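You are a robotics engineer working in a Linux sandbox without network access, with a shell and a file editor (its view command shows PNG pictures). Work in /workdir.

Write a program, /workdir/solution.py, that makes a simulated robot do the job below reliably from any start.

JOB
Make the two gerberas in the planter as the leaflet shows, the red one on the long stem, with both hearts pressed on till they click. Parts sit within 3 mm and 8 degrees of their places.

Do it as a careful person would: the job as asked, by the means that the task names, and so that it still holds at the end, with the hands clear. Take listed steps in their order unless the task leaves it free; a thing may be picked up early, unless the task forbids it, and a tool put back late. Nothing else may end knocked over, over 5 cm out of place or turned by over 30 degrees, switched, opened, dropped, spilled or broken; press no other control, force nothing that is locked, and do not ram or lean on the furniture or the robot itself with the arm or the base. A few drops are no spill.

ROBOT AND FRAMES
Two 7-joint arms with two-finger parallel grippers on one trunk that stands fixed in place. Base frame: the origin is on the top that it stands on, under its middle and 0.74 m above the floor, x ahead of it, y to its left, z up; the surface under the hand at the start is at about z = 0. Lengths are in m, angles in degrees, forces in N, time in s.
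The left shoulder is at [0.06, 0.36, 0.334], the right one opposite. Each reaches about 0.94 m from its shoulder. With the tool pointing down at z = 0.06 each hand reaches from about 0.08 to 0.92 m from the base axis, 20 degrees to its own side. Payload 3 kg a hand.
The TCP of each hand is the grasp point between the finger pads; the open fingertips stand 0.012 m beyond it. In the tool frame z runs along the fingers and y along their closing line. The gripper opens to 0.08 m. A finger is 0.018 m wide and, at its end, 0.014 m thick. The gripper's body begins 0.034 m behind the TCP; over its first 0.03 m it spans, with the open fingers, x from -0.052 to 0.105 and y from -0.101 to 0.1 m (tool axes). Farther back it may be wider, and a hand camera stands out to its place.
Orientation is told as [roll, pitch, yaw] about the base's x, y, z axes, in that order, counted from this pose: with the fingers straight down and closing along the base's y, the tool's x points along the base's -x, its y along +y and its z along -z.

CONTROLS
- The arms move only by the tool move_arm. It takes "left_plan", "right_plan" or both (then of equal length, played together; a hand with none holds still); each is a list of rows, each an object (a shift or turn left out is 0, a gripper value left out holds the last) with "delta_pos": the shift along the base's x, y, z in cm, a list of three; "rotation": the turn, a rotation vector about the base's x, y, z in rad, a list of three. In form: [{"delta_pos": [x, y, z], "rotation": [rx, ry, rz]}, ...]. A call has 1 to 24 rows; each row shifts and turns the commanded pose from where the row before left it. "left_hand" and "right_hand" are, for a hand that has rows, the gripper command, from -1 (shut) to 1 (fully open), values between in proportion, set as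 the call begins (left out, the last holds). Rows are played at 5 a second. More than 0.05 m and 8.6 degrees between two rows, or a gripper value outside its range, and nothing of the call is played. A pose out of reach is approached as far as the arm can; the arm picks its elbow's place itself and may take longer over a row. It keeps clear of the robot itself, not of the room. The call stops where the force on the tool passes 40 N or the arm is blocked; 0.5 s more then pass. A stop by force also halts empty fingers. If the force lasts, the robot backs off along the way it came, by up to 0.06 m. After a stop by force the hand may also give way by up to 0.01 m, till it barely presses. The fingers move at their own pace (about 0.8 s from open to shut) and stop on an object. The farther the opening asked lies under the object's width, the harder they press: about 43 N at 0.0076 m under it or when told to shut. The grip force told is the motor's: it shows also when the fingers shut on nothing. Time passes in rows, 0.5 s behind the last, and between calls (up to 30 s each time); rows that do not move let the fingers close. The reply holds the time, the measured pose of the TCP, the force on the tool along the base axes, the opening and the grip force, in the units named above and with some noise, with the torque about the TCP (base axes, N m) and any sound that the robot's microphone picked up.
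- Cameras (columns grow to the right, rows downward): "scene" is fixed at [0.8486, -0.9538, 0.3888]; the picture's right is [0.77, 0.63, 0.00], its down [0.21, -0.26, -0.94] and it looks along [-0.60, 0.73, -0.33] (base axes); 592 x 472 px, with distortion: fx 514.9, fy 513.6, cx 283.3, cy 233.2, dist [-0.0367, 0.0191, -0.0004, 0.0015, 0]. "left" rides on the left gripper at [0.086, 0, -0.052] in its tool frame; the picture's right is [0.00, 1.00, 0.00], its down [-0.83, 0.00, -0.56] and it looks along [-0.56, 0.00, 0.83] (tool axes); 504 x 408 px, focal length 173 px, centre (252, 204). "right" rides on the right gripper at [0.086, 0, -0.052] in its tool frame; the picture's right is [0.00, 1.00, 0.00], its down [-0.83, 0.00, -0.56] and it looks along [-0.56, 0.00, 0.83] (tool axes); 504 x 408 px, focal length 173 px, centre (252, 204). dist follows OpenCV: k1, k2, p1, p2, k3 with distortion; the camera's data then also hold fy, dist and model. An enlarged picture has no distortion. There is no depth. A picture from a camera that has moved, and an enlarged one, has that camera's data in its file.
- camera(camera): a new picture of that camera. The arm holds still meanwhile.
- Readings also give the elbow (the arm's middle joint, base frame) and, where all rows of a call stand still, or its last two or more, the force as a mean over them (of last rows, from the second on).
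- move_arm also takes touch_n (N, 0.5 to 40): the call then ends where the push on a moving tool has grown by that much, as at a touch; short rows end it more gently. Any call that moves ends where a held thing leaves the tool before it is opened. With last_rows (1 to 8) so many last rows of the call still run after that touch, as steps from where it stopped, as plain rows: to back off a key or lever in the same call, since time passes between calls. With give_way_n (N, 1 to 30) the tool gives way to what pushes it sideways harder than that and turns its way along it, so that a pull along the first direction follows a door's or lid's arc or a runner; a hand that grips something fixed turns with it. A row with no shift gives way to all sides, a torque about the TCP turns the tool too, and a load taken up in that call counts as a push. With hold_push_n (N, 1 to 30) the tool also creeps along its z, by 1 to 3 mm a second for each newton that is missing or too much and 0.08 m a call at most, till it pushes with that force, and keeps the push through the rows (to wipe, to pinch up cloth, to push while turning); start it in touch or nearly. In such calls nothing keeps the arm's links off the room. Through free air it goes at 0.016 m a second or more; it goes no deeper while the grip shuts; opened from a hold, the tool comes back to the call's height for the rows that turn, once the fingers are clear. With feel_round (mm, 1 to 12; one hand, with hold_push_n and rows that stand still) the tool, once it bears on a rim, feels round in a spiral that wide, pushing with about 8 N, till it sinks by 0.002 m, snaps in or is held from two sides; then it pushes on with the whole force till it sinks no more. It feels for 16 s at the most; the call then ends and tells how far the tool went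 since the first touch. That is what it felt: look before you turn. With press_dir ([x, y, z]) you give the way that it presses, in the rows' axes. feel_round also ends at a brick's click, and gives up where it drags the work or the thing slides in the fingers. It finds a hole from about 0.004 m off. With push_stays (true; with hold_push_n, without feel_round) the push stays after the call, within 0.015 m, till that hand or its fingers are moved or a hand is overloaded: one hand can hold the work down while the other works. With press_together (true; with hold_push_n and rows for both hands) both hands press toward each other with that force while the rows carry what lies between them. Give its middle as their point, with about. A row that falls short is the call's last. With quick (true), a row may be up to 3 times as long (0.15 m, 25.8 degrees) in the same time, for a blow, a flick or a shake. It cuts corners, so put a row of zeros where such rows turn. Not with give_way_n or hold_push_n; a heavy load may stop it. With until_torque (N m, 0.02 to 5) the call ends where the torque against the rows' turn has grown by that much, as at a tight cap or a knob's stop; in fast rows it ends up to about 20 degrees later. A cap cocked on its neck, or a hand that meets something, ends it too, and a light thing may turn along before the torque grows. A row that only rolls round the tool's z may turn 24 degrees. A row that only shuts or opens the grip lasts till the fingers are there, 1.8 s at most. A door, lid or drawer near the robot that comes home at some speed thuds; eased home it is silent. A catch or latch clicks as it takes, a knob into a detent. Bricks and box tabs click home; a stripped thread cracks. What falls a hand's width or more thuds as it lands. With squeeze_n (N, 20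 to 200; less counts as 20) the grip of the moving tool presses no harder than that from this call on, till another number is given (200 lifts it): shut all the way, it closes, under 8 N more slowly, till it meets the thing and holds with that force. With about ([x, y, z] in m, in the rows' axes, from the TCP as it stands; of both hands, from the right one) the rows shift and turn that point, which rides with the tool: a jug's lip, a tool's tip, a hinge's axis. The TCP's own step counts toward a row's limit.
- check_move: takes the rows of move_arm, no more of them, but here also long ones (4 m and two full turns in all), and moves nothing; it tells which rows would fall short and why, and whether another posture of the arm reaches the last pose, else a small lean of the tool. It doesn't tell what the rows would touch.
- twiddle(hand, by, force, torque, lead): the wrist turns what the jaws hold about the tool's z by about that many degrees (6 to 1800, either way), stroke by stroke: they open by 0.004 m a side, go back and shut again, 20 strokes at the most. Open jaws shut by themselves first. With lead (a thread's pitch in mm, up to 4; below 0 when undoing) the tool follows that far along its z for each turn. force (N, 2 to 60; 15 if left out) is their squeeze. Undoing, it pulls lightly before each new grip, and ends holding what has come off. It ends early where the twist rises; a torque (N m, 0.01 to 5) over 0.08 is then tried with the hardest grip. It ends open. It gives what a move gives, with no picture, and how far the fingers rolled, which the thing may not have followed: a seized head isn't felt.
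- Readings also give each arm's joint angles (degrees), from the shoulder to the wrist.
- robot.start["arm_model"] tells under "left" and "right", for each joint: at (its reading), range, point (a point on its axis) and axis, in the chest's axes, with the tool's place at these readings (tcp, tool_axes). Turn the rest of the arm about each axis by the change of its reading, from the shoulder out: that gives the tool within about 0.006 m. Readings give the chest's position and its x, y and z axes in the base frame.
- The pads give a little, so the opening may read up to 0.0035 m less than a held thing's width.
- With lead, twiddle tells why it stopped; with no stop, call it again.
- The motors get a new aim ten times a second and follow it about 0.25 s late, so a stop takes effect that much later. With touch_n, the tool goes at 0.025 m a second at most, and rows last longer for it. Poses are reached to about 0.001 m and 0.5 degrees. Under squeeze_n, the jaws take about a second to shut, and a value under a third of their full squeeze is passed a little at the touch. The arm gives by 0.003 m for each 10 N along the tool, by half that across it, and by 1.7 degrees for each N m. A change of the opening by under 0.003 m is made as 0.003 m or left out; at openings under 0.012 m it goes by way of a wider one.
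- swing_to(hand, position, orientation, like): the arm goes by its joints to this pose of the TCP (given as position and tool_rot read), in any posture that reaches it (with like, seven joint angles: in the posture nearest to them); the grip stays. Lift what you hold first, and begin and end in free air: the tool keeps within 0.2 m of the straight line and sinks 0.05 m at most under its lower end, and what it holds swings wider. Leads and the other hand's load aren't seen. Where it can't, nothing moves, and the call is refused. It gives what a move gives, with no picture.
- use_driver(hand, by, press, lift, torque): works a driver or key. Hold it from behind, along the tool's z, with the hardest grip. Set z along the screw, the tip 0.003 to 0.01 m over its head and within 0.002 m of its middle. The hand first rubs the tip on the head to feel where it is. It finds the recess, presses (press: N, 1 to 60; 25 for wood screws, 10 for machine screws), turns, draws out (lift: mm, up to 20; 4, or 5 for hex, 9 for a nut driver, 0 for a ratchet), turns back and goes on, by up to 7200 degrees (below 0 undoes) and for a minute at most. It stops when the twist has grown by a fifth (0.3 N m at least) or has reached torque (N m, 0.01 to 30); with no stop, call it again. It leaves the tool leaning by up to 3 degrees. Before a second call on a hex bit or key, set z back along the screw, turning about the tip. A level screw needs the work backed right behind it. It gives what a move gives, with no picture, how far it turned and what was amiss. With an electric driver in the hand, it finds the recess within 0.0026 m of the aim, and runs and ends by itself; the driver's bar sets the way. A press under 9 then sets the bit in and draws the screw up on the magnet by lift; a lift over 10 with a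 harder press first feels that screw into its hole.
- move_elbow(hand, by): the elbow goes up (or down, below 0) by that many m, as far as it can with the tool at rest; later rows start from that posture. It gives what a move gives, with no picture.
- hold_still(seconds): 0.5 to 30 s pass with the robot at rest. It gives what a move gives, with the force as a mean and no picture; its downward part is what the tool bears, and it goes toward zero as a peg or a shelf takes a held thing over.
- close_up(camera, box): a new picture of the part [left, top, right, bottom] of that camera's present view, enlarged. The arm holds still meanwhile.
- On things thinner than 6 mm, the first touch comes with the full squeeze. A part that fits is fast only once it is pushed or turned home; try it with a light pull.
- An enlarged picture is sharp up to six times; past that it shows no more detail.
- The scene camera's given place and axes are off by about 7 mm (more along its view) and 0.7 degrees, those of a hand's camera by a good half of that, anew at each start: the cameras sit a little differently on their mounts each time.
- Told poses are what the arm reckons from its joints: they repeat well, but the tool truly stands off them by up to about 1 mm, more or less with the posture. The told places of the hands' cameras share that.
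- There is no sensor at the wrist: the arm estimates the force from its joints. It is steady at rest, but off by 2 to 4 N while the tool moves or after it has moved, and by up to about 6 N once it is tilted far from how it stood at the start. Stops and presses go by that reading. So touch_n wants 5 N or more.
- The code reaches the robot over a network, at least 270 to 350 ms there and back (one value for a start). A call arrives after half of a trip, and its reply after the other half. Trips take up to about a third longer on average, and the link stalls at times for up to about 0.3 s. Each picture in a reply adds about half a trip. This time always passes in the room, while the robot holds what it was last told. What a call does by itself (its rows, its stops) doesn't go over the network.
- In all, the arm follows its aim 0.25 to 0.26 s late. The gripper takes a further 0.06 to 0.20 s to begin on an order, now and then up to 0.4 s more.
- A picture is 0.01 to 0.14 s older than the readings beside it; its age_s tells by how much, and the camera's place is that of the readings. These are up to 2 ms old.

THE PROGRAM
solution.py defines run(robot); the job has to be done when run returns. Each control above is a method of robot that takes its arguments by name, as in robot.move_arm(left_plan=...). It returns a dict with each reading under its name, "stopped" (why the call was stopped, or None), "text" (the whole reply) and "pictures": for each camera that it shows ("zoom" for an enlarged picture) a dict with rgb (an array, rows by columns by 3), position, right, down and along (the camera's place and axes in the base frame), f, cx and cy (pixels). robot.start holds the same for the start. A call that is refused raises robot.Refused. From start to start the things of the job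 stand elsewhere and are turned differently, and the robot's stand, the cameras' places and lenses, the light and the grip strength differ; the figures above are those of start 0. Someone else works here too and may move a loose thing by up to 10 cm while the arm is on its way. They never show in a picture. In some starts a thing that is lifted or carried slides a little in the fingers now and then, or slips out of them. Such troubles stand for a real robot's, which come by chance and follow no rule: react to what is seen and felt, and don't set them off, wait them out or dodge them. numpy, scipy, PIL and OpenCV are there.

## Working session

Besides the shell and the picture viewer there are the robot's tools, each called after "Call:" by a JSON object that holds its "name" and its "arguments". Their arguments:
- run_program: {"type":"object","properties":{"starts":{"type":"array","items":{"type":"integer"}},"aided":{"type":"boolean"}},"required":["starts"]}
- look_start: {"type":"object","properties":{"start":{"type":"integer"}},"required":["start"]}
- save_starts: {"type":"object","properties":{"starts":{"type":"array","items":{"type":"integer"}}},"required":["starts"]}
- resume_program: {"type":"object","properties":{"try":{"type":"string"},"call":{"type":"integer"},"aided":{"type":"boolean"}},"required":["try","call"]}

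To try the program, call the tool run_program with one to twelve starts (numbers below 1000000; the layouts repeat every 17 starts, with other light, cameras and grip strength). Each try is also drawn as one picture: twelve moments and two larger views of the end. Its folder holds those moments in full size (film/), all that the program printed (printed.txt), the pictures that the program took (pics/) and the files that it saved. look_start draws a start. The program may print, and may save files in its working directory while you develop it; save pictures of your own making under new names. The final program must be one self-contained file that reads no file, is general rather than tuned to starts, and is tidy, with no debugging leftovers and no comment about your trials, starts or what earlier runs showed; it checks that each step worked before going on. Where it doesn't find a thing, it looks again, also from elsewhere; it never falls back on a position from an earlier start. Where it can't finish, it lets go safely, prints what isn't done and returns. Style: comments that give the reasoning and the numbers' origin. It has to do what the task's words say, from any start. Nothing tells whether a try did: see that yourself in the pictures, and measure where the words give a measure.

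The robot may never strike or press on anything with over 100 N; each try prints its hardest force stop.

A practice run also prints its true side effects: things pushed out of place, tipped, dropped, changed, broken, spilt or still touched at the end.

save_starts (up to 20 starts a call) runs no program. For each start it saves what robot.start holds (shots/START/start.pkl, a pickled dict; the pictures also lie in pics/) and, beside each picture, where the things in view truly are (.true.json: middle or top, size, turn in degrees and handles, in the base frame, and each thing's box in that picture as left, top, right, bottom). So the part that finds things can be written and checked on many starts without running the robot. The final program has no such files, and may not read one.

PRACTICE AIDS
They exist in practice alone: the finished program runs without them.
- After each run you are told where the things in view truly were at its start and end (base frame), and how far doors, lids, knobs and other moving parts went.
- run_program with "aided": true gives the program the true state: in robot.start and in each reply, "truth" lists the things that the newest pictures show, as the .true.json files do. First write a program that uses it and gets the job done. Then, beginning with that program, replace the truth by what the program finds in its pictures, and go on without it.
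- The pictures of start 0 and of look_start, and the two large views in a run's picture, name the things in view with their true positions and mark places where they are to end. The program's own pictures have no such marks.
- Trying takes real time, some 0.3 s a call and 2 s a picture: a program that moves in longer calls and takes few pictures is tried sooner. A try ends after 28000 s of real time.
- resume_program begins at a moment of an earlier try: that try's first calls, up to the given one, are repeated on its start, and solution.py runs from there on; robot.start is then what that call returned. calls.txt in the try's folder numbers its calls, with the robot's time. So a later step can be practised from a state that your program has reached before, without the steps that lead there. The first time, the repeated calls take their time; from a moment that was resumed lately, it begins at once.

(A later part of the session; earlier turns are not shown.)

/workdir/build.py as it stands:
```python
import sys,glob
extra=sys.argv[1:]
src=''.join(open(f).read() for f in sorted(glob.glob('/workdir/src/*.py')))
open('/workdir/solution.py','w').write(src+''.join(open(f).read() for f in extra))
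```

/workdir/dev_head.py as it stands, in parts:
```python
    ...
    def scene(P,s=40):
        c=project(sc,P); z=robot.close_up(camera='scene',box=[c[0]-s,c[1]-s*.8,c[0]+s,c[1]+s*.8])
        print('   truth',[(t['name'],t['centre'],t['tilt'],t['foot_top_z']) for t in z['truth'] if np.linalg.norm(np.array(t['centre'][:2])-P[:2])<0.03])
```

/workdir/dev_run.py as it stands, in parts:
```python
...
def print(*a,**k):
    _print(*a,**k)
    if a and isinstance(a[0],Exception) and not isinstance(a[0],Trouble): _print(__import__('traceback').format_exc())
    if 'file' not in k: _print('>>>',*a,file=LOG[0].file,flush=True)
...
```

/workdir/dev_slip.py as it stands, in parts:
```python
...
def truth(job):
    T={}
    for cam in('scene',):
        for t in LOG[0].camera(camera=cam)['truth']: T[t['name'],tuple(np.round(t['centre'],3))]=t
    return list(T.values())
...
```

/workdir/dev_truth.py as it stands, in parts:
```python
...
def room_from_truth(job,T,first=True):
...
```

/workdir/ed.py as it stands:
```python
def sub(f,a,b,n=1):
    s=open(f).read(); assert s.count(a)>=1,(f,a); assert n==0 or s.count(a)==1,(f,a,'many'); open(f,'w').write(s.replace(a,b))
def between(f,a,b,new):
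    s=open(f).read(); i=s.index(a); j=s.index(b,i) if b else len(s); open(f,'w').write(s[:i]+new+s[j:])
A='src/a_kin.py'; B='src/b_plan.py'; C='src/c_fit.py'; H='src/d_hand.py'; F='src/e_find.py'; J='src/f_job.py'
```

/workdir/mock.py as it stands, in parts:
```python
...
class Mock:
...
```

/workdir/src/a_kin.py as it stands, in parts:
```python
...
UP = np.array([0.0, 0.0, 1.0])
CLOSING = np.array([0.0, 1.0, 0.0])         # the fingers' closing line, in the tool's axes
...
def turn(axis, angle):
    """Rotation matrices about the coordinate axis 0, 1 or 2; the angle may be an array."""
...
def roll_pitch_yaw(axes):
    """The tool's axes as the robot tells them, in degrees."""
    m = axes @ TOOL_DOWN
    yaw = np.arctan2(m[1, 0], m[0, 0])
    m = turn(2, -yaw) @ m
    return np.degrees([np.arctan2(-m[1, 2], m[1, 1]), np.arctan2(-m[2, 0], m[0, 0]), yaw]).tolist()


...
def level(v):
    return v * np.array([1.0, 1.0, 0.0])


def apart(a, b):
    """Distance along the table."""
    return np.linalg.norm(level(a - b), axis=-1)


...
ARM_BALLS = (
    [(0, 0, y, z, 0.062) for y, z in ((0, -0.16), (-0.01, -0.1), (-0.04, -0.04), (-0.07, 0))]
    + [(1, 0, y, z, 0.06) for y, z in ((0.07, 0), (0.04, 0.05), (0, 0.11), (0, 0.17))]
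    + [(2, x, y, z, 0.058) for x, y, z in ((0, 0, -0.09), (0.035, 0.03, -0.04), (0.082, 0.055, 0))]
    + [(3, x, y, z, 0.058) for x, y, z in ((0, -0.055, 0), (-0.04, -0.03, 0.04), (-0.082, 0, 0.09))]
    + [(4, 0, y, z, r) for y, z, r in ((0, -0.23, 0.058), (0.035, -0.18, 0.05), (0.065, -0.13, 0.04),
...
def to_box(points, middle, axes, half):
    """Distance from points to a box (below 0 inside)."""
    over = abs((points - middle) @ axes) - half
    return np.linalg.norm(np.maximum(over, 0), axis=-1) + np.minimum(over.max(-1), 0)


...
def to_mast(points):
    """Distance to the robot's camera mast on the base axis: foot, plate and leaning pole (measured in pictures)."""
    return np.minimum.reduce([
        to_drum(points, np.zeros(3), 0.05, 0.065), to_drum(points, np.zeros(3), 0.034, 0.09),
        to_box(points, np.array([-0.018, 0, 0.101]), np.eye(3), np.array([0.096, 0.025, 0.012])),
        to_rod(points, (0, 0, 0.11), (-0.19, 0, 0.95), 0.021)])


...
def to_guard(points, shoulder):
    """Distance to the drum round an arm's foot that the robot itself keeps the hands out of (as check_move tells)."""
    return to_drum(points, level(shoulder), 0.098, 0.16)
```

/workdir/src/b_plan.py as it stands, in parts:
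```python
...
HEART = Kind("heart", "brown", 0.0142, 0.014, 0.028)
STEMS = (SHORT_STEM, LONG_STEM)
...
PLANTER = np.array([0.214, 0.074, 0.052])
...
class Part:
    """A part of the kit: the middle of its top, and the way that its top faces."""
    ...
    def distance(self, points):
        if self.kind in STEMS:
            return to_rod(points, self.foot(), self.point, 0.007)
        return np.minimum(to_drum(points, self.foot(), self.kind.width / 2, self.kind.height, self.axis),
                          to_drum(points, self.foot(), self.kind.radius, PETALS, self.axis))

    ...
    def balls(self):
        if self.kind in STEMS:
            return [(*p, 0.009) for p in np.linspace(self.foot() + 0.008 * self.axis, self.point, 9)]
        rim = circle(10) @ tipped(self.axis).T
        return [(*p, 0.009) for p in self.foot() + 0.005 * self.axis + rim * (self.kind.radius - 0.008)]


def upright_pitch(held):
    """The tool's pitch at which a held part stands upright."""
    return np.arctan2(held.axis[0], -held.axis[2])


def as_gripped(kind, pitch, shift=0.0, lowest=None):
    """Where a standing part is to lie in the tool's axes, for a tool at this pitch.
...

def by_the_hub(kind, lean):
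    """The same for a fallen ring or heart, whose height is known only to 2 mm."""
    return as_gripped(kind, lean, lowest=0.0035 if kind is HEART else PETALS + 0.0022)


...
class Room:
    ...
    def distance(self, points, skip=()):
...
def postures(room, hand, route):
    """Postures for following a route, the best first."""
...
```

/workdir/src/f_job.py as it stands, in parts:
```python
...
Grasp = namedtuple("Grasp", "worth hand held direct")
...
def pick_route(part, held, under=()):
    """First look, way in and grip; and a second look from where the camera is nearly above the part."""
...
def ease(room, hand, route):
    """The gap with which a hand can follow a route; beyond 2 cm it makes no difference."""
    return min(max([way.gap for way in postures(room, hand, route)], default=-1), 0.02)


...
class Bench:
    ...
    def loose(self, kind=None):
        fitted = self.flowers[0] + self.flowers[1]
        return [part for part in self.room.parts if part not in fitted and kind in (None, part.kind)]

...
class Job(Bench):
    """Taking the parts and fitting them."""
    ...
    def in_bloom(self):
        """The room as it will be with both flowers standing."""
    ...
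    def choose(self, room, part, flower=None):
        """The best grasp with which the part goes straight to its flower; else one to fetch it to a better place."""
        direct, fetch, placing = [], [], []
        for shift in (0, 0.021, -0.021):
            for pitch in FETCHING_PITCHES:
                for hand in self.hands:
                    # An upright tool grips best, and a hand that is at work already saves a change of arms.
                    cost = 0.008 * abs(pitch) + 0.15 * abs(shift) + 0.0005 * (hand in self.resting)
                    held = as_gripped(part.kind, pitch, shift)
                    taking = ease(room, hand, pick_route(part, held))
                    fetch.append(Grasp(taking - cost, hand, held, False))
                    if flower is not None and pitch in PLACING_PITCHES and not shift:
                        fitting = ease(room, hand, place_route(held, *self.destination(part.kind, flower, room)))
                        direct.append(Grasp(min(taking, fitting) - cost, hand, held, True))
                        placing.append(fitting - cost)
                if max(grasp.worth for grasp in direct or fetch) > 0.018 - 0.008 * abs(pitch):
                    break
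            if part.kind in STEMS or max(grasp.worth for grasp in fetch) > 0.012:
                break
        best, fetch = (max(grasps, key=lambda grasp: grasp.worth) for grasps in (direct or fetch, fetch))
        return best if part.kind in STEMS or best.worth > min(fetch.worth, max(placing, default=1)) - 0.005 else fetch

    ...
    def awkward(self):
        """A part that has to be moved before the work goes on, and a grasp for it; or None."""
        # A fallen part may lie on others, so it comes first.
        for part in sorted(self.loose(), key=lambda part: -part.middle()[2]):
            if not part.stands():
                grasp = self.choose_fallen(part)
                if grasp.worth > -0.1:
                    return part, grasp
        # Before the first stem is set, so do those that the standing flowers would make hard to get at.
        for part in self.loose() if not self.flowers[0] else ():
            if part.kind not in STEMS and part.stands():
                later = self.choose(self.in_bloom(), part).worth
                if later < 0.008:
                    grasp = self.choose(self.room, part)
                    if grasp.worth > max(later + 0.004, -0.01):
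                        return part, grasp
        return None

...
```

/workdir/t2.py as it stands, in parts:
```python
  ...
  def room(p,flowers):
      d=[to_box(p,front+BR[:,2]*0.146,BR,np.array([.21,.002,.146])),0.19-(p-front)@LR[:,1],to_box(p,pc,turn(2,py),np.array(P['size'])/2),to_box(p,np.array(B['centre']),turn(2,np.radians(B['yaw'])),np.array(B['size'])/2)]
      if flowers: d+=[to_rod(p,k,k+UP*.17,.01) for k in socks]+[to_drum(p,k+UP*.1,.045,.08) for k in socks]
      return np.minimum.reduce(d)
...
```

```bash
cd /workdir && sed -n 79,150p runs/037_start142/log.txt | cut -c1-300 | grep -v "^   sight" | head -60; sed -n 78p runs/038_start159/log.txt; sed -n 78p runs/037_start142/log.txt; cat z1.py; cat z2.py
```

```text
PICK heart [0.117 0.228 0.014] right worth 0.003 pitch 0.00 False tilt 0
63 206s move_arm right grip<pick<pick t=124.9 [0.4792,-0.0104,0.1616] [0.0,0.1,55.0] F[1.1,0.7,-1.1] w=0.0799 q=[25,14,14,128,-6,38,-11]  
64 208s swing_to left swing<follow<rest t=126.5 [0.2376,0.0515,0.7673] [0.1,0.1,-59.9] F[2.1,-0.8,0.1] w=0.0799 q=[53,-9,5,57,1,132,-1] dq=6.7  
65 209s swing_to right swing<follow<travel t=128.4 [0.3159,0.1384,0.1379] [0.4,-0.4,97.5] F[1.8,-1.4,-0.7] w=0.0799 q=[55,19,8,125,-3,36,-33] dq=0.7  
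66 211s swing_to right swing<follow<travel t=130.4 [0.1028,0.2117,0.1141] [-0.1,0.0,140.1] F[2.0,-1.3,-0.9] w=0.0799 q=[83,23,3,122,-2,34,-53] dq=2.7  
67 211s check_move right can_go<approach<pick  {'right hand would fall short': "row 1, 3, 4 (row 1: the arm would meet the robot's body; short by 0.01 m and 0.0 degrees; no clear posture reaches the last pose from here; it does with the tool turned by [-1.0, 15.0, 0.0] degrees about the base axes)"}
>>> the right hand has no room there
PICK heart [0.117 0.228 0.014] right worth 0.002 pitch 0.25 False tilt 0
68 236s move_arm right grip<pick<pick t=147.1 [0.1031,0.2117,0.1142] [-0.1,0.0,140.0] F[1.9,-1.3,-0.8] w=0.0799 q=[83,23,3,122,-2,34,-53]  
69 239s swing_to right swing<follow<travel t=150.3 [0.2502,0.1449,0.1028] [3.1,3.5,-158.3] F[0.7,0.1,-1.0] w=0.0799 q=[83,21,-12,130,-1,30,-130] dq=0.2  
70 241s swing_to right swing<follow<travel t=152.3 [0.1271,0.1967,0.1131] [-0.2,14.3,-109.8] F[0.0,1.1,-0.4] w=0.0799 q=[98,20,-13,134,4,12,-169] dq=1.3  
71 241s check_move right can_go<approach<pick  {'right hand would fall short': "row 5 (row 5: the arm would meet the robot's body; short by 0.005 m and 0.0 degrees; no clear posture reaches the last pose from here; it does with the tool turned by [5.0, 14.0, 4.0] degrees about the base axes)"}
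>>> the right hand has no room there
PICK heart [0.117 0.228 0.014] right worth -0.003 pitch -0.35 False tilt 0
72 267s move_arm right grip<pick<pick t=169.3 [0.1279,0.1968,0.1131] [-0.2,14.2,-110.0] F[-0.2,1.7,-0.1] w=0.0799 q=[97,20,-13,134,4,12,-168]  
73 269s swing_to right swing<follow<travel t=171.7 [0.202,0.1817,0.1057] [-9.4,8.1,-142.6] F[-1.0,-0.3,-1.1] w=0.0799 q=[68,21,7,133,1,14,-145] dq=1.5  
74 270s swing_to right swing<follow<travel t=173.5 [0.28,0.1652,0.1246] [-15.8,-1.3,-173.6] F[0.9,-2.4,-2.0] w=0.0799 q=[41,21,25,132,3,16,-126] dq=2.1  
75 272s swing_to right swing<follow<travel t=176.4 [0.1558,0.2147,0.1102] [0.1,-20.0,130.0] F[1.6,-0.7,0.1] w=0.0799 q=[33,32,43,128,-14,17,-48] dq=0.1  
76 273s check_move right can_go<approach<pick  
77 273s close_up right look_at<measure<pick #33  
78 276s move_arm right go<pick<pick t=180.9 [0.1421,0.2327,0.0451] [0.1,-20.0,130.1] F[1.0,0.2,1.0] w=0.0799 q=[44,41,33,123,-18,12,-44]  
79 278s move_arm right go<pick<pick t=183.0 [0.1352,0.2408,0.0172] [0.1,-20.0,130.1] F[2.2,-0.5,0.9] w=0.0799 q=[47,46,30,120,-20,10,-43]  
80 279s close_up right look_at<sighted<close_on #34  
81 281s move_arm right grip<close_on<pick t=185.3 [0.1352,0.2407,0.0173] [0.1,-20.0,130.1] F[2.3,-0.3,1.0] w=0.027 q=[47,46,30,120,-20,10,-43]  
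82 282s close_up right look_at<sighted<close_on #35  
83 284s move_arm right go<pick<pick t=187.7 [0.1579,0.2143,0.1107] [-0.2,-20.1,130.0] F[1.8,-1.2,-0.8] w=0.027 q=[32,32,44,129,-15,17,-47]  
84 291s swing_to right swing<follow<travel t=192.3 [0.3409,0.3735,0.2543] [-26.3,-4.8,-169.6] F[0.8,-0.1,-2.0] w=0.027 q=[33,48,46,81,-19,43,-116] dq=2.0  
85 293s swing_to right swing<follow<travel t=194.3 [0.2429,0.3247,0.0972] [0.2,-19.9,-145.1] F[0.6,-0.9,0.1] w=0.027 q=[42,70,53,64,-36,81,-127] dq=1.9  
86 294s check_move right can_go<approach<lay_down  
87 297s move_arm right go<lay_down<set_aside t=198.4 [0.2412,0.3248,0.0271] [0.1,-19.8,-145.0] F[0.5,-3.1,0.7] w=0.027 q=[45,76,50,61,-38,76,-129]  
88 299s move_arm right push<lay_down<set_aside t=200.7 [0.2422,0.3249,0.0173] [-0.1,-20.3,-144.9] F[-0.2,-1.0,1.0] w=0.027 q=[45,77,49,60,-37,76,-129] stopped in row 7 (right hand): the force on the tool changed by as much as was asked; the commanded pose now lies on the row's line, as far along as 
89 300s move_arm right go<lay_down<set_aside t=201.7 [0.2422,0.3249,0.0173] [-0.1,-20.3,-144.9] F[-0.2,-1.3,0.8] w=0.027 q=[45,77,49,60,-37,76,-129]  
90 301s move_arm right grip<let_go<lay_down t=203.2 [0.2422,0.3249,0.0173] [-0.1,-20.3,-144.9] F[-0.1,-1.2,0.7] w=0.041 q=[45,77,49,60,-37,76,-129]  
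91 303s move_arm right go<lay_down<set_aside t=204.7 [0.2423,0.3246,0.0978] [-0.2,-20.2,-145.0] F[0.9,-1.2,-1.5] w=0.041 q=[43,69,52,64,-35,81,-128]  
PICK short stem [0.408 0.215 0.131] right worth 0.020 pitch 0.00 True tilt 0
92 312s move_arm right grip<pick<pick t=210.8 [0.2422,0.3246,0.0973] [-0.1,-20.3,-144.9] F[1.2,-1.1,-1.7] w=0.02 q=[43,69,52,64,-35,81,-128]  
93 313s swing_to right swing<follow<travel t=212.3 [0.2427,0.3239,0.1574] [-0.1,-20.2,-145.0] F[1.1,-1.7,-0.8] w=0.02 q=[42,64,54,63,-32,85,-128] dq=0.5  
94 314s swing_to right swing<follow<travel t=214.1 [0.2815,0.2874,0.147] [-0.4,-12.7,-123.9] F[1.5,-2.3,0.0] w=0.02 q=[50,47,28,80,-18,71,-156] dq=1.4  
95 316s swing_to right swing<follow<travel t=215.9 [0.4077,0.2143,0.2136] [0.0,0.2,-114.9] F[-0.2,0.0,-1.5] w=0.02 q=[60,28,-1,97,0,55,-186] dq=0.7  
96 316s check_move right can_go<approach<pick  
97 317s close_up right look_at<measure<pick #36  
98 317s check_move right can_go<measure<pick  
99 319s move_arm right go<measure<pick t=221.6 [0.3821,0.1598,0.1529] [0.2,0.1,-115.0] F[-0.4,-0.1,1.0] w=0.02 q=[58,24,0,114,0,42,-186]  
100 320s close_up right look_at<measure<pick #37  
101 322s move_arm right go<pick<pick t=225.5 [0.4073,0.2148,0.1425] [-0.3,-0.3,-115.0] F[0.7,-0.1,0.9] w=0.02 q=[59,34,0,98,1,48,-187]  
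102 324s move_arm right go<pick<pick t=227.5 [0.4085,0.2155,0.1141] [-0.3,-0.2,-115.0] F[0.2,-1.3,-1.1] w=0.02 q=[59,37,0,98,0,45,-186]  
103 324s move_arm right go<settle<pick t=228.6 [0.4072,0.2156,0.1129] [-0.3,-0.2,-115.0] F[0.4,-1.0,-0.3] w=0.02 q=[59,37,0,98,0,45,-186]  
104 325s move_arm right go<settle<pick t=229.6 [0.4083,0.2156,0.113] [-0.3,-0.2,-115.0] F[0.6,-0.9,0.6] w=0.02 q=[59,37,0,98,0,45,-186]  
105 326s close_up right look_at<sighted<close_on #38  
106 327s move_arm right grip<close_on<pick t=231.7 [0.4082,0.2156,0.113] [-0.3,-0.2,-115.0] F[0.8,-0.9,0.6] w=0.0054 q=[59,37,0,98,0,45,-186]  
107 328s close_up right look_at<sighted<close_on #39  
108 330s move_arm right go<pick<pick t=233.9 [0.4074,0.2145,0.2134] [-0.3,-0.3,-115.0] F[1.6,-0.3,0.0] w=0.0054 q=[59,28,0,97,0,55,-186]  
109 331s close_up right look_at<remeasure<remeasure #40  
110 332s close_up right look_at<remeasure<remeasure #41  
111 333s close_up right look_at<remeasure<remeasure #42  
SLIDE [ 0.  -0.4  0.6] [ 0.2  0.2 -0. ]
112 336s swing_to right swing<follow<travel t=238.6 [0.2351,0.085,0.2053] [0.0,0.1,-104.7] F[0.4,-0.6,-0.5] w=0.0054 q=[62,-1,7,140,0,40,-187] dq=6.4  
113 337s check_move right can_go<approach<thread  
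114 338s close_up right look_at<measure<thread #43  
>>> the socket is not where it was
READ True [('short ste', 0.408, 0.216), ('long stem', 0.379, 0.311), ('sepal rin', 0.245, -0.044), ('sepal rin', 0.431, 0.078), ('large yel', 0.405, -0.016), ('large red', 0.344, 0.481), ('small yel', 0.272, 0.214), ('small red', 0.354, -0.176), ('heart', 0.199, -0.251), ('heart', 0.119, 0.226)] [0.179 0.098 0.052]
READ True [('short ste', 0.408, 0.215), ('long stem', 0.379, 0.31), ('sepal rin', 0.244, -0.044), ('sepal rin', 0.43, 0.078), ('large yel', 0.404, -0.017), ('large red', 0.343, 0.481), ('small yel', 0.271, 0.213), ('small red', 0.352, -0.176), ('heart', 0.117, 0.228), ('heart', 0.198, -0.25)] [0.178 0.098 0.052]
from mock import *
import re,glob
j=Job(Mock(5)); H={h.name:h for h in j.hands}
out=[]
for run in sorted(glob.glob('runs/03[0-9]*')):
    try: L=open(run+'/log.txt').read().split('\n')
    except: continue
    last={}; pick=None
    for l in L:
        w=l.split()
        if l.startswith('PICK'): pick=np.array(list(map(float,re.search(r'\[(.*?)\]',l).group(1).split()))),l
        if len(w)<5 or not w[0].isdigit(): continue
        m=re.search(r't=\S+ (\[.*?\]) (\[.*?\]) F\S+ w=(\S+) q=(\[.*?\])',l)
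        if m: last[w[3]]=[np.array(eval(x)) for x in m.groups()]
        if w[2]=='check_move' and 'approach<pick' in w[4] and 'tilt 0' in pick[1]:
            h=H[w[3]]; tcp,rot,wd,q=last[w[3]]; q=np.radians(q)*h.arm.sign; ax=Rotation.from_euler('xyz',rot,degrees=True).as_matrix()@TOOL_DOWN
            away=UP if 'stem' in pick[1] else -ax[:,2]
            t0=h.arm.frames(q)[6][0]
            m=re.search(r"row (\d+): the arm would meet the robot's body; short by ([\d.]+)",l)
            if m:
                k=int(m.group(1)); d=[.02,.04,.055,.07,.085,.1][k-1] if 0 else None
                out.append((run[5:],w[0],h.name,q,tcp-t0,away,float(wd),k,float(m.group(2)),l[l.index("row"):][:18]))
            elif 'fall short' not in l: out.append((run[5:],w[0],h.name,q,tcp-t0,away,float(wd),0,0,''))
pickle.dump(out,open('z1.pkl','wb'))
for run,n,name,q,e,away,wd,k,short,txt in out:
    if not k: continue
    h=H[name]; qq,_=h.arm.track(q,e-away*.1)
    b,r,link=h.arm.balls(qq,wd); s=[]
    for sh in (h.arm.shoulder,h.other.arm.shoulder):
        g=to_guard(b,sh)-r; g[link<2]=9; i=g.argmin(); s.append('%5.0f link%d ball%d z%.2f'%(1000*g[i],link[i],i,b[i,2]))
    g=to_mast(b)-r; g[link<2]=9; i=g.argmin(); s.append('%5.0f link%d'%(1000*g[i],link[i]))
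    print(run,n,name,txt,short,'own',s[0],'| other',s[1],'| mast',s[2],np.round(h.arm.frames(qq)[6][0],3),'w%.3f'%wd)
from mock import *
j=Job(Mock(5)); H={h.name:h for h in j.hands}
R=[]
for run,n,name,q,e,away,wd,k,short,txt in pickle.load(open('z1.pkl','rb')):
    h=H[name]; qq,fr=h.arm.track(q,e-away*.1)
    b,r,link=h.arm.balls(qq,wd); sh=h.other.arm.shoulder
    g=to_guard(b,sh)-r; g[link<2]=9; i=g.argmin()
    if g[i]<.025: R.append((g[i],k>0,run[:3]+run[-3:],n,i,link[i],b[i,2],np.degrees(np.arctan2(*(b[i]-sh)[[1,0]]))*np.sign(sh[1]),np.degrees(np.arccos(away[2])),short))
for x in sorted(R): print('%5.1f %s %s %s ball%d link%d z%.3f phi%.0f tilt%.0f %s'%(1000*x[0],'FAIL' if x[1] else 'ok  ',*x[2:]))
```

```bash
cd /workdir && python3 z1.py > /tmp/z1.txt; python3 z2.py | head -60; cat > k2.py <<'EOF'
from mock import *
import itertools
j=Job(Mock(6)); room_from_truth(j,truth(6)); room=j.room
part=min(j.loose(HEART),key=lambda p:apart(p.point,np.array([.119,.228,0])))
h=j.hands[1]; res=[]
for pitch,shift,dx,low in itertools.product((0,.12,.25,.5,.68,.85,-.18,-.35,-.5),(0,.021,-.021),(0,.005,-.005),(.0025,.006)):
    held=as_gripped(HEART,pitch,shift,low); held.point=held.point+dx*np.cross(held.axis,CLOSING)
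    route=pick_route(part,held); ws=postures(room,h,route)
    if ws:
        w=max(ws,key=lambda w:w.gap); b,r,k=h.arm.balls(w.q,route.scene['opening'])
        g=(to_guard(b,h.other.arm.shoulder)-r)[:,k>=5].min(); d=(room.distance(b,[part])-r)[:,k>=2].min()
        res.append((w.gap,pitch,shift,dx,low,roll_pitch_yaw(w.axes)[2],g,d))
for x in sorted(res,reverse=True)[:40]: print('gap %.1f pitch %.2f shift %.3f dx %.3f low %.4f yaw %.0f'%(1000*x[0],*x[1:6]),'guard %.1f room %.1f'%(1000*x[6],1000*x[7]))
EOF
python3 k2.py
```

```text
  0.3 FAIL 037142 71 ball42 link6 z0.100 phi-36 tilt14 0.005
  2.3 FAIL 037141 175 ball40 link6 z0.088 phi-90 tilt20 0.005
  2.4 FAIL 033124 183 ball40 link6 z0.088 phi-87 tilt20 0.008
  2.7 FAIL 037138 239 ball38 link6 z0.061 phi-58 tilt14 0.012
  2.8 FAIL 037138 241 ball38 link6 z0.062 phi-58 tilt14 0.012
  2.9 ok   033124 185 ball40 link6 z0.089 phi-89 tilt20 0
  3.1 FAIL 037138 249 ball50 link7 z0.017 phi-56 tilt20 0.03
  3.1 FAIL 033121 233 ball40 link6 z0.084 phi-31 tilt10 0.014
  3.3 FAIL 037138 247 ball50 link7 z0.018 phi-55 tilt20 0.03
  3.3 FAIL 037142 67 ball31 link6 z0.095 phi-46 tilt0 0.01
  3.3 ok   033125 64 ball38 link6 z0.060 phi-95 tilt14 0
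  3.4 FAIL 037141 178 ball40 link6 z0.088 phi-87 tilt20 0.013
  3.7 FAIL 037141 169 ball40 link6 z0.088 phi-92 tilt20 0.016
  3.8 FAIL 035121 314 ball38 link6 z0.062 phi-59 tilt14 0.015
  3.8 FAIL 037141 171 ball40 link6 z0.088 phi-92 tilt20 0.016
  4.2 FAIL 033125 111 ball31 link6 z0.095 phi-46 tilt0 0.016
  5.0 FAIL 032t40 113 ball31 link6 z0.096 phi-45 tilt0 0.014
  5.2 FAIL 033124 179 ball40 link6 z0.088 phi-92 tilt20 0.011
  5.2 FAIL 033121 229 ball40 link6 z0.084 phi-35 tilt10 0.015
  5.3 FAIL 033124 177 ball40 link6 z0.088 phi-92 tilt20 0.011
  5.3 ok   033121 238 ball39 link6 z0.061 phi12 tilt39 0
  5.4 FAIL 035121 308 ball40 link6 z0.084 phi-36 tilt11 0.006
  5.4 ok   032t39 444 ball37 link6 z0.062 phi-57 tilt20 0
  5.9 FAIL 035121 306 ball40 link6 z0.084 phi-36 tilt11 0.008
  6.0 FAIL 033121 231 ball40 link6 z0.084 phi-35 tilt11 0.007
  6.5 FAIL 038159 412 ball31 link6 z0.095 phi-45 tilt0 0.01
  7.2 ok   032t40 66 ball42 link6 z0.100 phi-36 tilt14 0
  7.2 FAIL 037138 235 ball40 link6 z0.084 phi-36 tilt10 0.009
  7.5 FAIL 037138 233 ball40 link6 z0.084 phi-36 tilt10 0.012
  8.3 ok   037142 76 ball40 link6 z0.085 phi-60 tilt20 0
  8.3 ok   031107 172 ball37 link6 z0.064 phi-56 tilt20 0
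  8.4 ok   033125 115 ball40 link6 z0.085 phi-59 tilt20 0
  8.5 ok   033120 139 ball31 link6 z0.095 phi-69 tilt0 0
  8.7 ok   033122 175 ball35 link6 z0.097 phi-74 tilt0 0
  8.9 ok   033123 395 ball35 link6 z0.096 phi-38 tilt0 0
  9.4 ok   038157 325 ball35 link6 z0.096 phi-37 tilt0 0
  9.5 ok   037140 393 ball35 link6 z0.095 phi-38 tilt0 0
  9.9 ok   034135 154 ball39 link6 z0.063 phi-89 tilt14 0
 10.2 ok   037136 131 ball41 link6 z0.092 phi-91 tilt0 0
 10.6 ok   032t40 117 ball40 link6 z0.085 phi-58 tilt20 0
 10.7 ok   037141 182 ball42 link6 z0.127 phi-104 tilt39 0
 11.7 ok   037137 166 ball31 link6 z0.096 phi-69 tilt0 0
 12.1 ok   037144 136 ball42 link6 z0.080 phi-94 tilt0 0
 12.1 ok   033124 238 ball42 link6 z0.126 phi-104 tilt39 0
 12.9 ok   034127 138 ball42 link6 z0.079 phi-94 tilt0 0
 13.1 ok   031t52 139 ball42 link6 z0.078 phi-61 tilt0 0
 13.3 ok   038158 219 ball40 link6 z0.088 phi-79 tilt20 0
 13.8 FAIL 031t52 132 ball42 link6 z0.080 phi-119 tilt0 0.029
 14.0 ok   034135 279 ball38 link6 z0.060 phi-46 tilt0 0
 14.5 ok   033125 443 ball35 link6 z0.094 phi9 tilt0 0
 14.7 ok   038152 318 ball38 link6 z0.058 phi-43 tilt0 0
 15.7 ok   034135 128 ball35 link6 z0.096 phi-76 tilt0 0
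 15.8 ok   037142 419 ball35 link6 z0.094 phi9 tilt0 0
 15.9 ok   038148 134 ball37 link6 z0.059 phi-89 tilt0 0
 16.1 ok   038155 223 ball40 link6 z0.088 phi-33 tilt20 0
 16.6 ok   038152 125 ball35 link6 z0.097 phi-76 tilt0 0
 16.9 ok   032t40 835 ball42 link6 z0.077 phi-39 tilt0 0
 17.4 ok   038151 151 ball42 link6 z0.078 phi-75 tilt0 0
 17.5 ok   033125 481 ball42 link6 z0.100 phi-61 tilt14 0
 17.6 ok   034128 129 ball36 link6 z0.059 phi-85 tilt0 0
gap 5.4 pitch 0.00 shift -0.021 dx -0.005 low 0.0060 yaw 135 guard 7.8 room 5.9
gap 4.9 pitch 0.00 shift 0.021 dx -0.005 low 0.0060 yaw 90 guard 9.8 room 4.9
gap 2.9 pitch 0.00 shift 0.021 dx 0.000 low 0.0060 yaw 90 guard 5.9 room 4.9
gap 2.9 pitch -0.35 shift 0.021 dx 0.000 low 0.0060 yaw 130 guard 8.8 room 2.9
gap 2.8 pitch 0.25 shift -0.021 dx 0.005 low 0.0060 yaw -110 guard 5.7 room 7.7
gap 2.8 pitch 0.25 shift -0.021 dx 0.005 low 0.0025 yaw -110 guard 5.7 room 5.8
gap 2.5 pitch 0.00 shift -0.021 dx -0.005 low 0.0025 yaw 135 guard 7.8 room 2.5
gap 2.2 pitch 0.00 shift -0.021 dx 0.000 low 0.0060 yaw 140 guard 4.5 room 4.7
gap 2.2 pitch 0.00 shift -0.021 dx 0.000 low 0.0025 yaw 140 guard 4.5 room 4.0
gap 2.1 pitch -0.35 shift 0.021 dx 0.000 low 0.0025 yaw 130 guard 8.9 room 2.1
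```

```bash
cd /workdir && cat > k3.py <<'EOF'
from mock import *
import itertools
j=Job(Mock(6)); room_from_truth(j,truth(6)); room=j.room
part=min(j.loose(HEART),key=lambda p:apart(p.point,np.array([.119,.228,0])))
h=j.hands[1]
def show(room,pitch,shift,dx,low):
    held=as_gripped(HEART,pitch,shift,low); held.point=held.point+dx*np.cross(held.axis,CLOSING)
    route=pick_route(part,held); ws=postures(room,h,route)
    seen=set()
    for w in sorted(ws,key=lambda w:-w.gap):
        yaw=round(roll_pitch_yaw(w.axes)[2])
        if yaw in seen: continue
        seen.add(yaw)
        b,r,k=h.arm.balls(w.q,route.scene['opening']); s=''
        for nm,d in (('guard',to_guard(b,h.other.arm.shoulder)-r),('planter',to_box(b,level(room.planter[0])+UP*.026,turn(2,room.planter[1]),PLANTER/2)-r),('mast',to_mast(b)-r),('all',room.distance(b,[part])-r)):
            d[:,k<2]=9; i,m=np.unravel_index(d.argmin(),d.shape); s+=' %s %.1f (st%d ball%d)'%(nm,1000*d.min(),i,m)
        print(pitch,shift,dx,low,'yaw',yaw,'gap %.1f'%(1000*w.gap),s)
for a in ((0,-.021,-.005,.006),(0,.021,-.005,.006),(-.35,.021,0,.0025),(-.35,.021,0,.006),(0,.024,-.006,.006),(0,-.024,-.006,.006),(0,0,-.006,.006),(-.18,.021,0,.006),(-.1,.021,-.004,.006),(-.1,-.021,-.004,.006),(.1,-.021,-.004,.006)): show(room,*a)
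print('bloom')
for a in ((0,-.021,-.005,.006),(0,.021,-.005,.006),(-.35,.021,0,.0025)): show(j.in_bloom(),*a) 
print([ (i,b) for i,b in enumerate(ARM_BALLS) if b[0]==6])
EOF
sed -i 's/^def show(room,/def show(room,/' k3.py; python3 k3.py
```

```text
0 -0.021 -0.005 0.006 yaw 135 gap 5.4  guard 7.8 (st3 ball41) planter 5.9 (st3 ball42) mast 59.0 (st3 ball18) all 5.9 (st3 ball42)
0 -0.021 -0.005 0.006 yaw 130 gap 2.4  guard 4.8 (st3 ball41) planter 5.0 (st3 ball42) mast 58.9 (st3 ball18) all 5.0 (st3 ball42)
0 0.021 -0.005 0.006 yaw 90 gap 4.9  guard 9.8 (st1 ball41) planter 4.9 (st3 ball42) mast 87.8 (st3 ball18) all 4.9 (st3 ball42)
0 0.021 -0.005 0.006 yaw 95 gap 3.4  guard 6.7 (st1 ball41) planter 4.9 (st3 ball42) mast 89.4 (st3 ball18) all 4.9 (st3 ball42)
0 0.021 -0.005 0.006 yaw 85 gap 3.3  guard 6.5 (st1 ball35) planter 4.9 (st3 ball42) mast 75.6 (st3 ball16) all 4.9 (st3 ball42)
-0.35 0.021 0 0.0025 yaw 130 gap 2.1  guard 8.9 (st3 ball40) planter 2.1 (st3 ball39) mast 75.1 (st3 ball18) all 2.1 (st3 ball39)
-0.35 0.021 0 0.006 yaw 130 gap 2.9  guard 8.8 (st3 ball40) planter 2.9 (st3 ball42) mast 29.3 (st3 ball10) all 2.9 (st3 ball42)
0 0.024 -0.006 0.006 yaw 95 gap 4.9  guard 9.2 (st1 ball41) planter 4.9 (st3 ball42) mast 90.7 (st3 ball18) all 4.9 (st3 ball42)
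0 0.024 -0.006 0.006 yaw 90 gap 4.9  guard 12.3 (st3 ball35) planter 4.9 (st3 ball42) mast 88.9 (st3 ball18) all 4.9 (st3 ball42)
0 0.024 -0.006 0.006 yaw 85 gap 4.9  guard 8.0 (st1 ball35) planter 4.9 (st3 ball42) mast 76.9 (st3 ball16) all 4.9 (st3 ball42)
0 0.024 -0.006 0.006 yaw 100 gap 3.0  guard 6.1 (st1 ball41) planter 4.9 (st3 ball42) mast 92.4 (st3 ball17) all 4.9 (st3 ball42)
0 -0.024 -0.006 0.006 yaw 135 gap 4.1  guard 10.3 (st1 ball41) planter 4.1 (st3 ball52) mast 47.5 (st3 ball16) all 4.1 (st3 ball52)
0 -0.024 -0.006 0.006 yaw 130 gap 3.6  guard 7.2 (st1 ball41) planter 4.9 (st3 ball42) mast 47.0 (st3 ball16) all 4.9 (st3 ball42)
0 -0.024 -0.006 0.006 yaw 125 gap 2.0  guard 4.1 (st3 ball41) planter 5.0 (st3 ball42) mast 56.0 (st3 ball18) all 5.0 (st3 ball42)
bloom
[(24, (6, 0, -0.079, -0.054, 0.022)), (25, (6, 0, -0.053, -0.054, 0.022)), (26, (6, 0, -0.026, -0.054, 0.022)), (27, (6, 0, 0, -0.054, 0.022)), (28, (6, 0, 0.026, -0.054, 0.022)), (29, (6, 0, 0.053, -0.054, 0.022)), (30, (6, 0, 0.079, -0.054, 0.022)), (31, (6, 0, -0.073, -0.08, 0.028)), (32, (6, 0, -0.037, -0.08, 0.028)), (33, (6, 0, 0, -0.08, 0.028)), (34, (6, 0, 0.037, -0.08, 0.028)), (35, (6, 0, 0.073, -0.08, 0.028)), (36, (6, -0.009, -0.092, -0.043, 0.01)), (37, (6, -0.009, 0.092, -0.043, 0.01)), (38, (6, 0.009, -0.092, -0.043, 0.01)), (39, (6, 0.009, 0.092, -0.043, 0.01)), (40, (6, -0.036, 0, -0.06, 0.021)), (41, (6, -0.036, 0, -0.076, 0.021)), (42, (6, 0.092, 0, -0.062, 0.023)), (43, (6, 0.065, 0, -0.095, 0.016)), (44, (6, 0, 0, -0.12, 0.046)), (45, (6, 0, -0.06, -0.122, 0.026)), (46, (6, 0, 0.06, -0.122, 0.026))]
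```

```bash
cd /workdir && cat > ap2.py <<'EOF'
from ed import *
sub(B,'''def by_the_hub(kind, lean):
''','''def by_the_corners(kind):
    """More such places, for getting at a ring or heart where every millimetre counts: the fingers
    stay higher up, with 4 mm of their width past the part's axis and their opening used to within 3 mm."""
    grips = [as_gripped(kind, 0, shift, lowest=0.006 if kind is HEART else 0.007) for shift in (0, 0.023, -0.023)]
    return [Part(kind, held.point + [off, 0, 0], held.axis) for held in grips for off in (-0.005, 0.005)]


def by_the_hub(kind, lean):
''')
sub(B,'''    """The same for a fallen ring or heart, whose height is known only to 2 mm."""''','''    """Where a fallen ring or heart is to lie, whose height is known only to 2 mm."""''')
sub(J,'''                break
        best, fetch = (max(grasps''','''                break
        if part.kind not in STEMS and max(grasp.worth for grasp in fetch) < 0.004:
            fetch += [Grasp(ease(room, hand, pick_route(part, held)) - 0.005, hand, held, False)
                      for held in by_the_corners(part.kind) for hand in self.hands]
        best, fetch = (max(grasps''')
sub(J,"if grasp.worth > max(later + 0.004, -0.01):","if grasp.worth > max(later + 0.004, -0.1):")
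EOF
PYTHONPATH=. python3 ap2.py && python3 build.py dev_truth.py dev_log.py dev_run.py && cat > k4.py <<'EOF'
from mock import *
rng=np.random.default_rng(int(sys.argv[1]))
for i in range(8):
    j=Job(Mock(6)); room_from_truth(j,truth(6)); room=j.room
    part=min(j.loose(HEART),key=lambda p:apart(p.point,np.array([.119,.228,0])))
    e=level(rng.normal(0,.0015,3)); part.point=part.point+e
    room.planter=(room.planter[0]+level(rng.normal(0,.0015,3)),room.planter[1]+rng.normal(0,.015))
    t=time.time(); g=j.choose(room,part); t=time.time()-t
    s=''
    if g.worth>-.1:
        route=pick_route(part,g.held); w=postures(room,g.hand,route)[0]; b,r,k=g.hand.arm.balls(w.q,route.scene['opening'])
        s='yaw %.0f gap %.1f guard %.1f'%(roll_pitch_yaw(w.axes)[2],1000*w.gap,1000*(to_guard(b,g.hand.other.arm.shoulder)-r)[:,k>=5].min())
    print((1000*e[:2]).round(1),'%.4f'%g.worth,g.hand.name,'%.2f'%upright_pitch(g.held),g.held.point.round(4),s,'%.0fs'%t,flush=True)
EOF
python3 k4.py 1 > /tmp/a & python3 k4.py 2 > /tmp/b; wait; cat /tmp/a /tmp/b
```

```text
[0.5 1.2] -0.0001 right 0.00 [-0.005  0.023  0.004] yaw 90 gap 4.9 guard 10.0 6s
[0.9 0.5] -0.0001 right 0.00 [-0.005  0.023  0.004] yaw 90 gap 4.9 guard 10.7 6s
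[-0.7  0.9] 0.0008 right 0.00 [-0.005 -0.023  0.004] yaw 135 gap 5.8 guard 7.9 7s
[-0.4  1.9] -0.0001 right 0.00 [-0.005  0.023  0.004] yaw 90 gap 4.9 guard 9.2 6s
[0.3 0.3] 0.0008 right 0.00 [-0.005 -0.023  0.004] yaw 135 gap 5.8 guard 8.7 7s
[ 1.  -0.8] -0.0001 right 0.00 [-0.005  0.023  0.004] yaw 85 gap 4.9 guard 7.7 7s
[-0.1 -1.4] -0.0001 right 0.00 [-0.005  0.023  0.004] yaw 85 gap 4.9 guard 8.2 7s
[1.3 0.5] 0.0004 right 0.00 [-0.005 -0.023  0.004] yaw 135 gap 5.4 guard 8.7 6s
[ 0.3 -0.8] -0.0001 right 0.00 [-0.005  0.023  0.004] yaw 90 gap 4.9 guard 11.8 6s
[1.2 0.4] 0.0006 right 0.00 [-0.005 -0.023  0.004] yaw 135 gap 5.6 guard 8.7 6s
[ 0.7 -0.1] 0.0002 right 0.00 [-0.005 -0.023  0.004] yaw 135 gap 5.2 guard 9.2 7s
[0.3 0.5] -0.0001 right 0.00 [-0.005  0.023  0.004] yaw 90 gap 4.9 guard 10.7 7s
[-2.6 -2.3] -0.0001 right 0.00 [-0.005  0.023  0.004] yaw 85 gap 4.9 guard 8.9 7s
[ 0.4 -0.3] 0.0007 right 0.00 [-0.005 -0.023  0.004] yaw 135 gap 5.7 guard 9.3 6s
[-1.1 -1.6] -0.0001 right 0.00 [-0.005  0.023  0.004] yaw 85 gap 4.9 guard 8.4 6s
[1.7 1.6] 0.0001 right 0.00 [-0.005 -0.023  0.004] yaw 135 gap 5.1 guard 7.7 6s
```

Call:
{"name": "run_program", "arguments": {"starts": [159,176,193]}}

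```text
start 159: the program ran to its end; ended at 752 s after 411 calls; force stops 0; side effects: none; picture: runs/039_start159/film.png
truly, at the start (base frame, m): stick planter middle [0.178, 0.099, 0.026], turned -9.0 degrees; long green stem middle [0.379, 0.311, 0.083], turned 17.0 degrees; green sepal ring middle [0.431, 0.079, 0.006], turned 108.0 degrees; large red petal ring middle [0.344, 0.482, 0.006], turned 13.0 degrees; small red petal ring middle [0.353, -0.175, 0.006], turned -68.0 degrees; short green stem middle [0.408, 0.215, 0.066], turned 17.0 degrees; green sepal ring middle [0.245, -0.044, 0.006], turned -161.0 degrees; large yellow petal ring middle [0.405, -0.017, 0.006], turned -175.0 degrees; small yellow petal ring middle [0.272, 0.214, 0.006], turned 127.0 degrees; brown flower heart middle [0.119, 0.228, 0.007], turned -49.0 degrees; brown flower heart middle [0.199, -0.25, 0.007], turned 85.0 degrees; leaflet middle [0.664, 0.119, 0.133], turned -91.0 degrees; stem block middle [0.393, 0.263, 0.015], turned -73.0 degrees; pen pot middle [0.69, -0.398, 0.049], turned -76.0 degrees
truly, at the end (base frame, m): stick planter middle [0.178, 0.099, 0.026], turned -9.0 degrees; long green stem middle [0.121, 0.108, 0.103], turned 27.0 degrees; large red petal ring middle [0.121, 0.108, 0.162], turned -71.0 degrees; small red petal ring middle [0.121, 0.108, 0.173], turned -34.0 degrees; large yellow petal ring middle [0.235, 0.09, 0.127], turned -146.0 degrees; small yellow petal ring middle [0.235, 0.091, 0.138], turned 138.0 degrees; brown flower heart middle [0.119, 0.228, 0.007], turned -49.0 degrees; brown flower heart middle [0.235, 0.09, 0.151], turned 43.0 degrees
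the small yellow ring is not where it was
the left hand has no room there
the left hand has no room there
the left hand has no room there
the left hand has no room there
the left hand has no room there
the left hand has no room there
the left hand has no room there
the left hand has no room there
the left hand has no room there
the left hand has no room there
the left hand has no room there
the left hand has no room there
the heart could not be fitted
Not done: the red flower lacks its heart

start 176: the program ran to its end; ended at 671 s after 415 calls; force stops 0; side effects: none; picture: runs/039_start176/film.png
truly, at the start (base frame, m): stick planter middle [0.178, 0.099, 0.026], turned -9.0 degrees; long green stem middle [0.379, 0.311, 0.083], turned 17.0 degrees; green sepal ring middle [0.431, 0.079, 0.006], turned 108.0 degrees; large red petal ring middle [0.344, 0.482, 0.006], turned 13.0 degrees; small red petal ring middle [0.353, -0.175, 0.006], turned -68.0 degrees; short green stem middle [0.408, 0.215, 0.066], turned 17.0 degrees; green sepal ring middle [0.245, -0.044, 0.006], turned -161.0 degrees; large yellow petal ring middle [0.405, -0.017, 0.006], turned -175.0 degrees; small yellow petal ring middle [0.272, 0.214, 0.006], turned 127.0 degrees; brown flower heart middle [0.119, 0.228, 0.007], turned -49.0 degrees; brown flower heart middle [0.199, -0.25, 0.007], turned 85.0 degrees; leaflet middle [0.664, 0.119, 0.133], turned -91.0 degrees; stem block middle [0.393, 0.263, 0.015], turned -73.0 degrees; pen pot middle [0.69, -0.398, 0.049], turned -76.0 degrees
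truly, at the end (base frame, m): stick planter middle [0.178, 0.099, 0.026], turned -9.0 degrees; long green stem middle [0.121, 0.108, 0.103], turned 27.0 degrees; green sepal ring middle [0.121, 0.108, 0.151], turned 139.0 degrees; large red petal ring middle [0.121, 0.108, 0.162], turned -92.0 degrees; small red petal ring middle [0.121, 0.108, 0.173], turned -77.0 degrees; green sepal ring middle [0.236, 0.09, 0.116], turned -145.0 degrees; large yellow petal ring middle [0.236, 0.09, 0.127], turned -145.0 degrees; small yellow petal ring middle [0.235, 0.09, 0.138], turned 136.0 degrees; brown flower heart middle [0.236, 0.09, 0.151], turned -57.0 degrees; brown flower heart middle [0.121, 0.108, 0.186], turned 20.0 degrees
Both gerberas are made.

start 193: the program ran to its end; ended at 1058 s after 565 calls; force stops 0; side effects: none; picture: runs/039_start193/film.png
truly, at the start (base frame, m): stick planter middle [0.178, 0.099, 0.026], turned -9.0 degrees; long green stem middle [0.379, 0.311, 0.083], turned 17.0 degrees; green sepal ring middle [0.431, 0.079, 0.006], turned 108.0 degrees; large red petal ring middle [0.344, 0.482, 0.006], turned 13.0 degrees; small red petal ring middle [0.353, -0.175, 0.006], turned -68.0 degrees; short green stem middle [0.408, 0.215, 0.066], turned 17.0 degrees; green sepal ring middle [0.245, -0.044, 0.006], turned -161.0 degrees; large yellow petal ring middle [0.405, -0.017, 0.006], turned -175.0 degrees; small yellow petal ring middle [0.272, 0.214, 0.006], turned 127.0 degrees; brown flower heart middle [0.119, 0.228, 0.007], turned -49.0 degrees; brown flower heart middle [0.199, -0.25, 0.007], turned 85.0 degrees; leaflet middle [0.664, 0.119, 0.133], turned -91.0 degrees; stem block middle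 [0.393, 0.263, 0.015], turned -73.0 degrees; pen pot middle [0.69, -0.398, 0.049], turned -76.0 degrees
truly, at the end (base frame, m): stick planter middle [0.178, 0.099, 0.026], turned -9.0 degrees; long green stem middle [0.121, 0.108, 0.103], turned 31.0 degrees; green sepal ring middle [0.235, 0.091, 0.116], turned 169.0 degrees; large red petal ring middle [0.121, 0.108, 0.162], turned -92.0 degrees; small red petal ring middle [0.121, 0.108, 0.173], turned 92.0 degrees; green sepal ring middle [0.121, 0.108, 0.151], turned -156.0 degrees; large yellow petal ring middle [0.235, 0.091, 0.127], turned -138.0 degrees; small yellow petal ring middle [0.236, 0.091, 0.138], turned 134.0 degrees; brown flower heart middle [0.119, 0.228, 0.007], turned -49.0 degrees; brown flower heart middle [0.236, 0.09, 0.151], turned 145.0 degrees
the sepal ring is not where it was
the small red ring is not where it was
the large yellow ring is not where it was
the small red ring is not where it was
the large yellow ring is not where it was
the small red ring is not where it was
the left hand has no room there
the left hand has no room there
the left hand has no room there
the left hand has no room there
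the left hand has no room there
the left hand has no room there
the left hand has no room there
the left hand has no room there
the left hand has no room there
the left hand has no room there
the left hand has no room there
the left hand has no room there
the heart could not be fitted
Not done: the red flower lacks its heart
```

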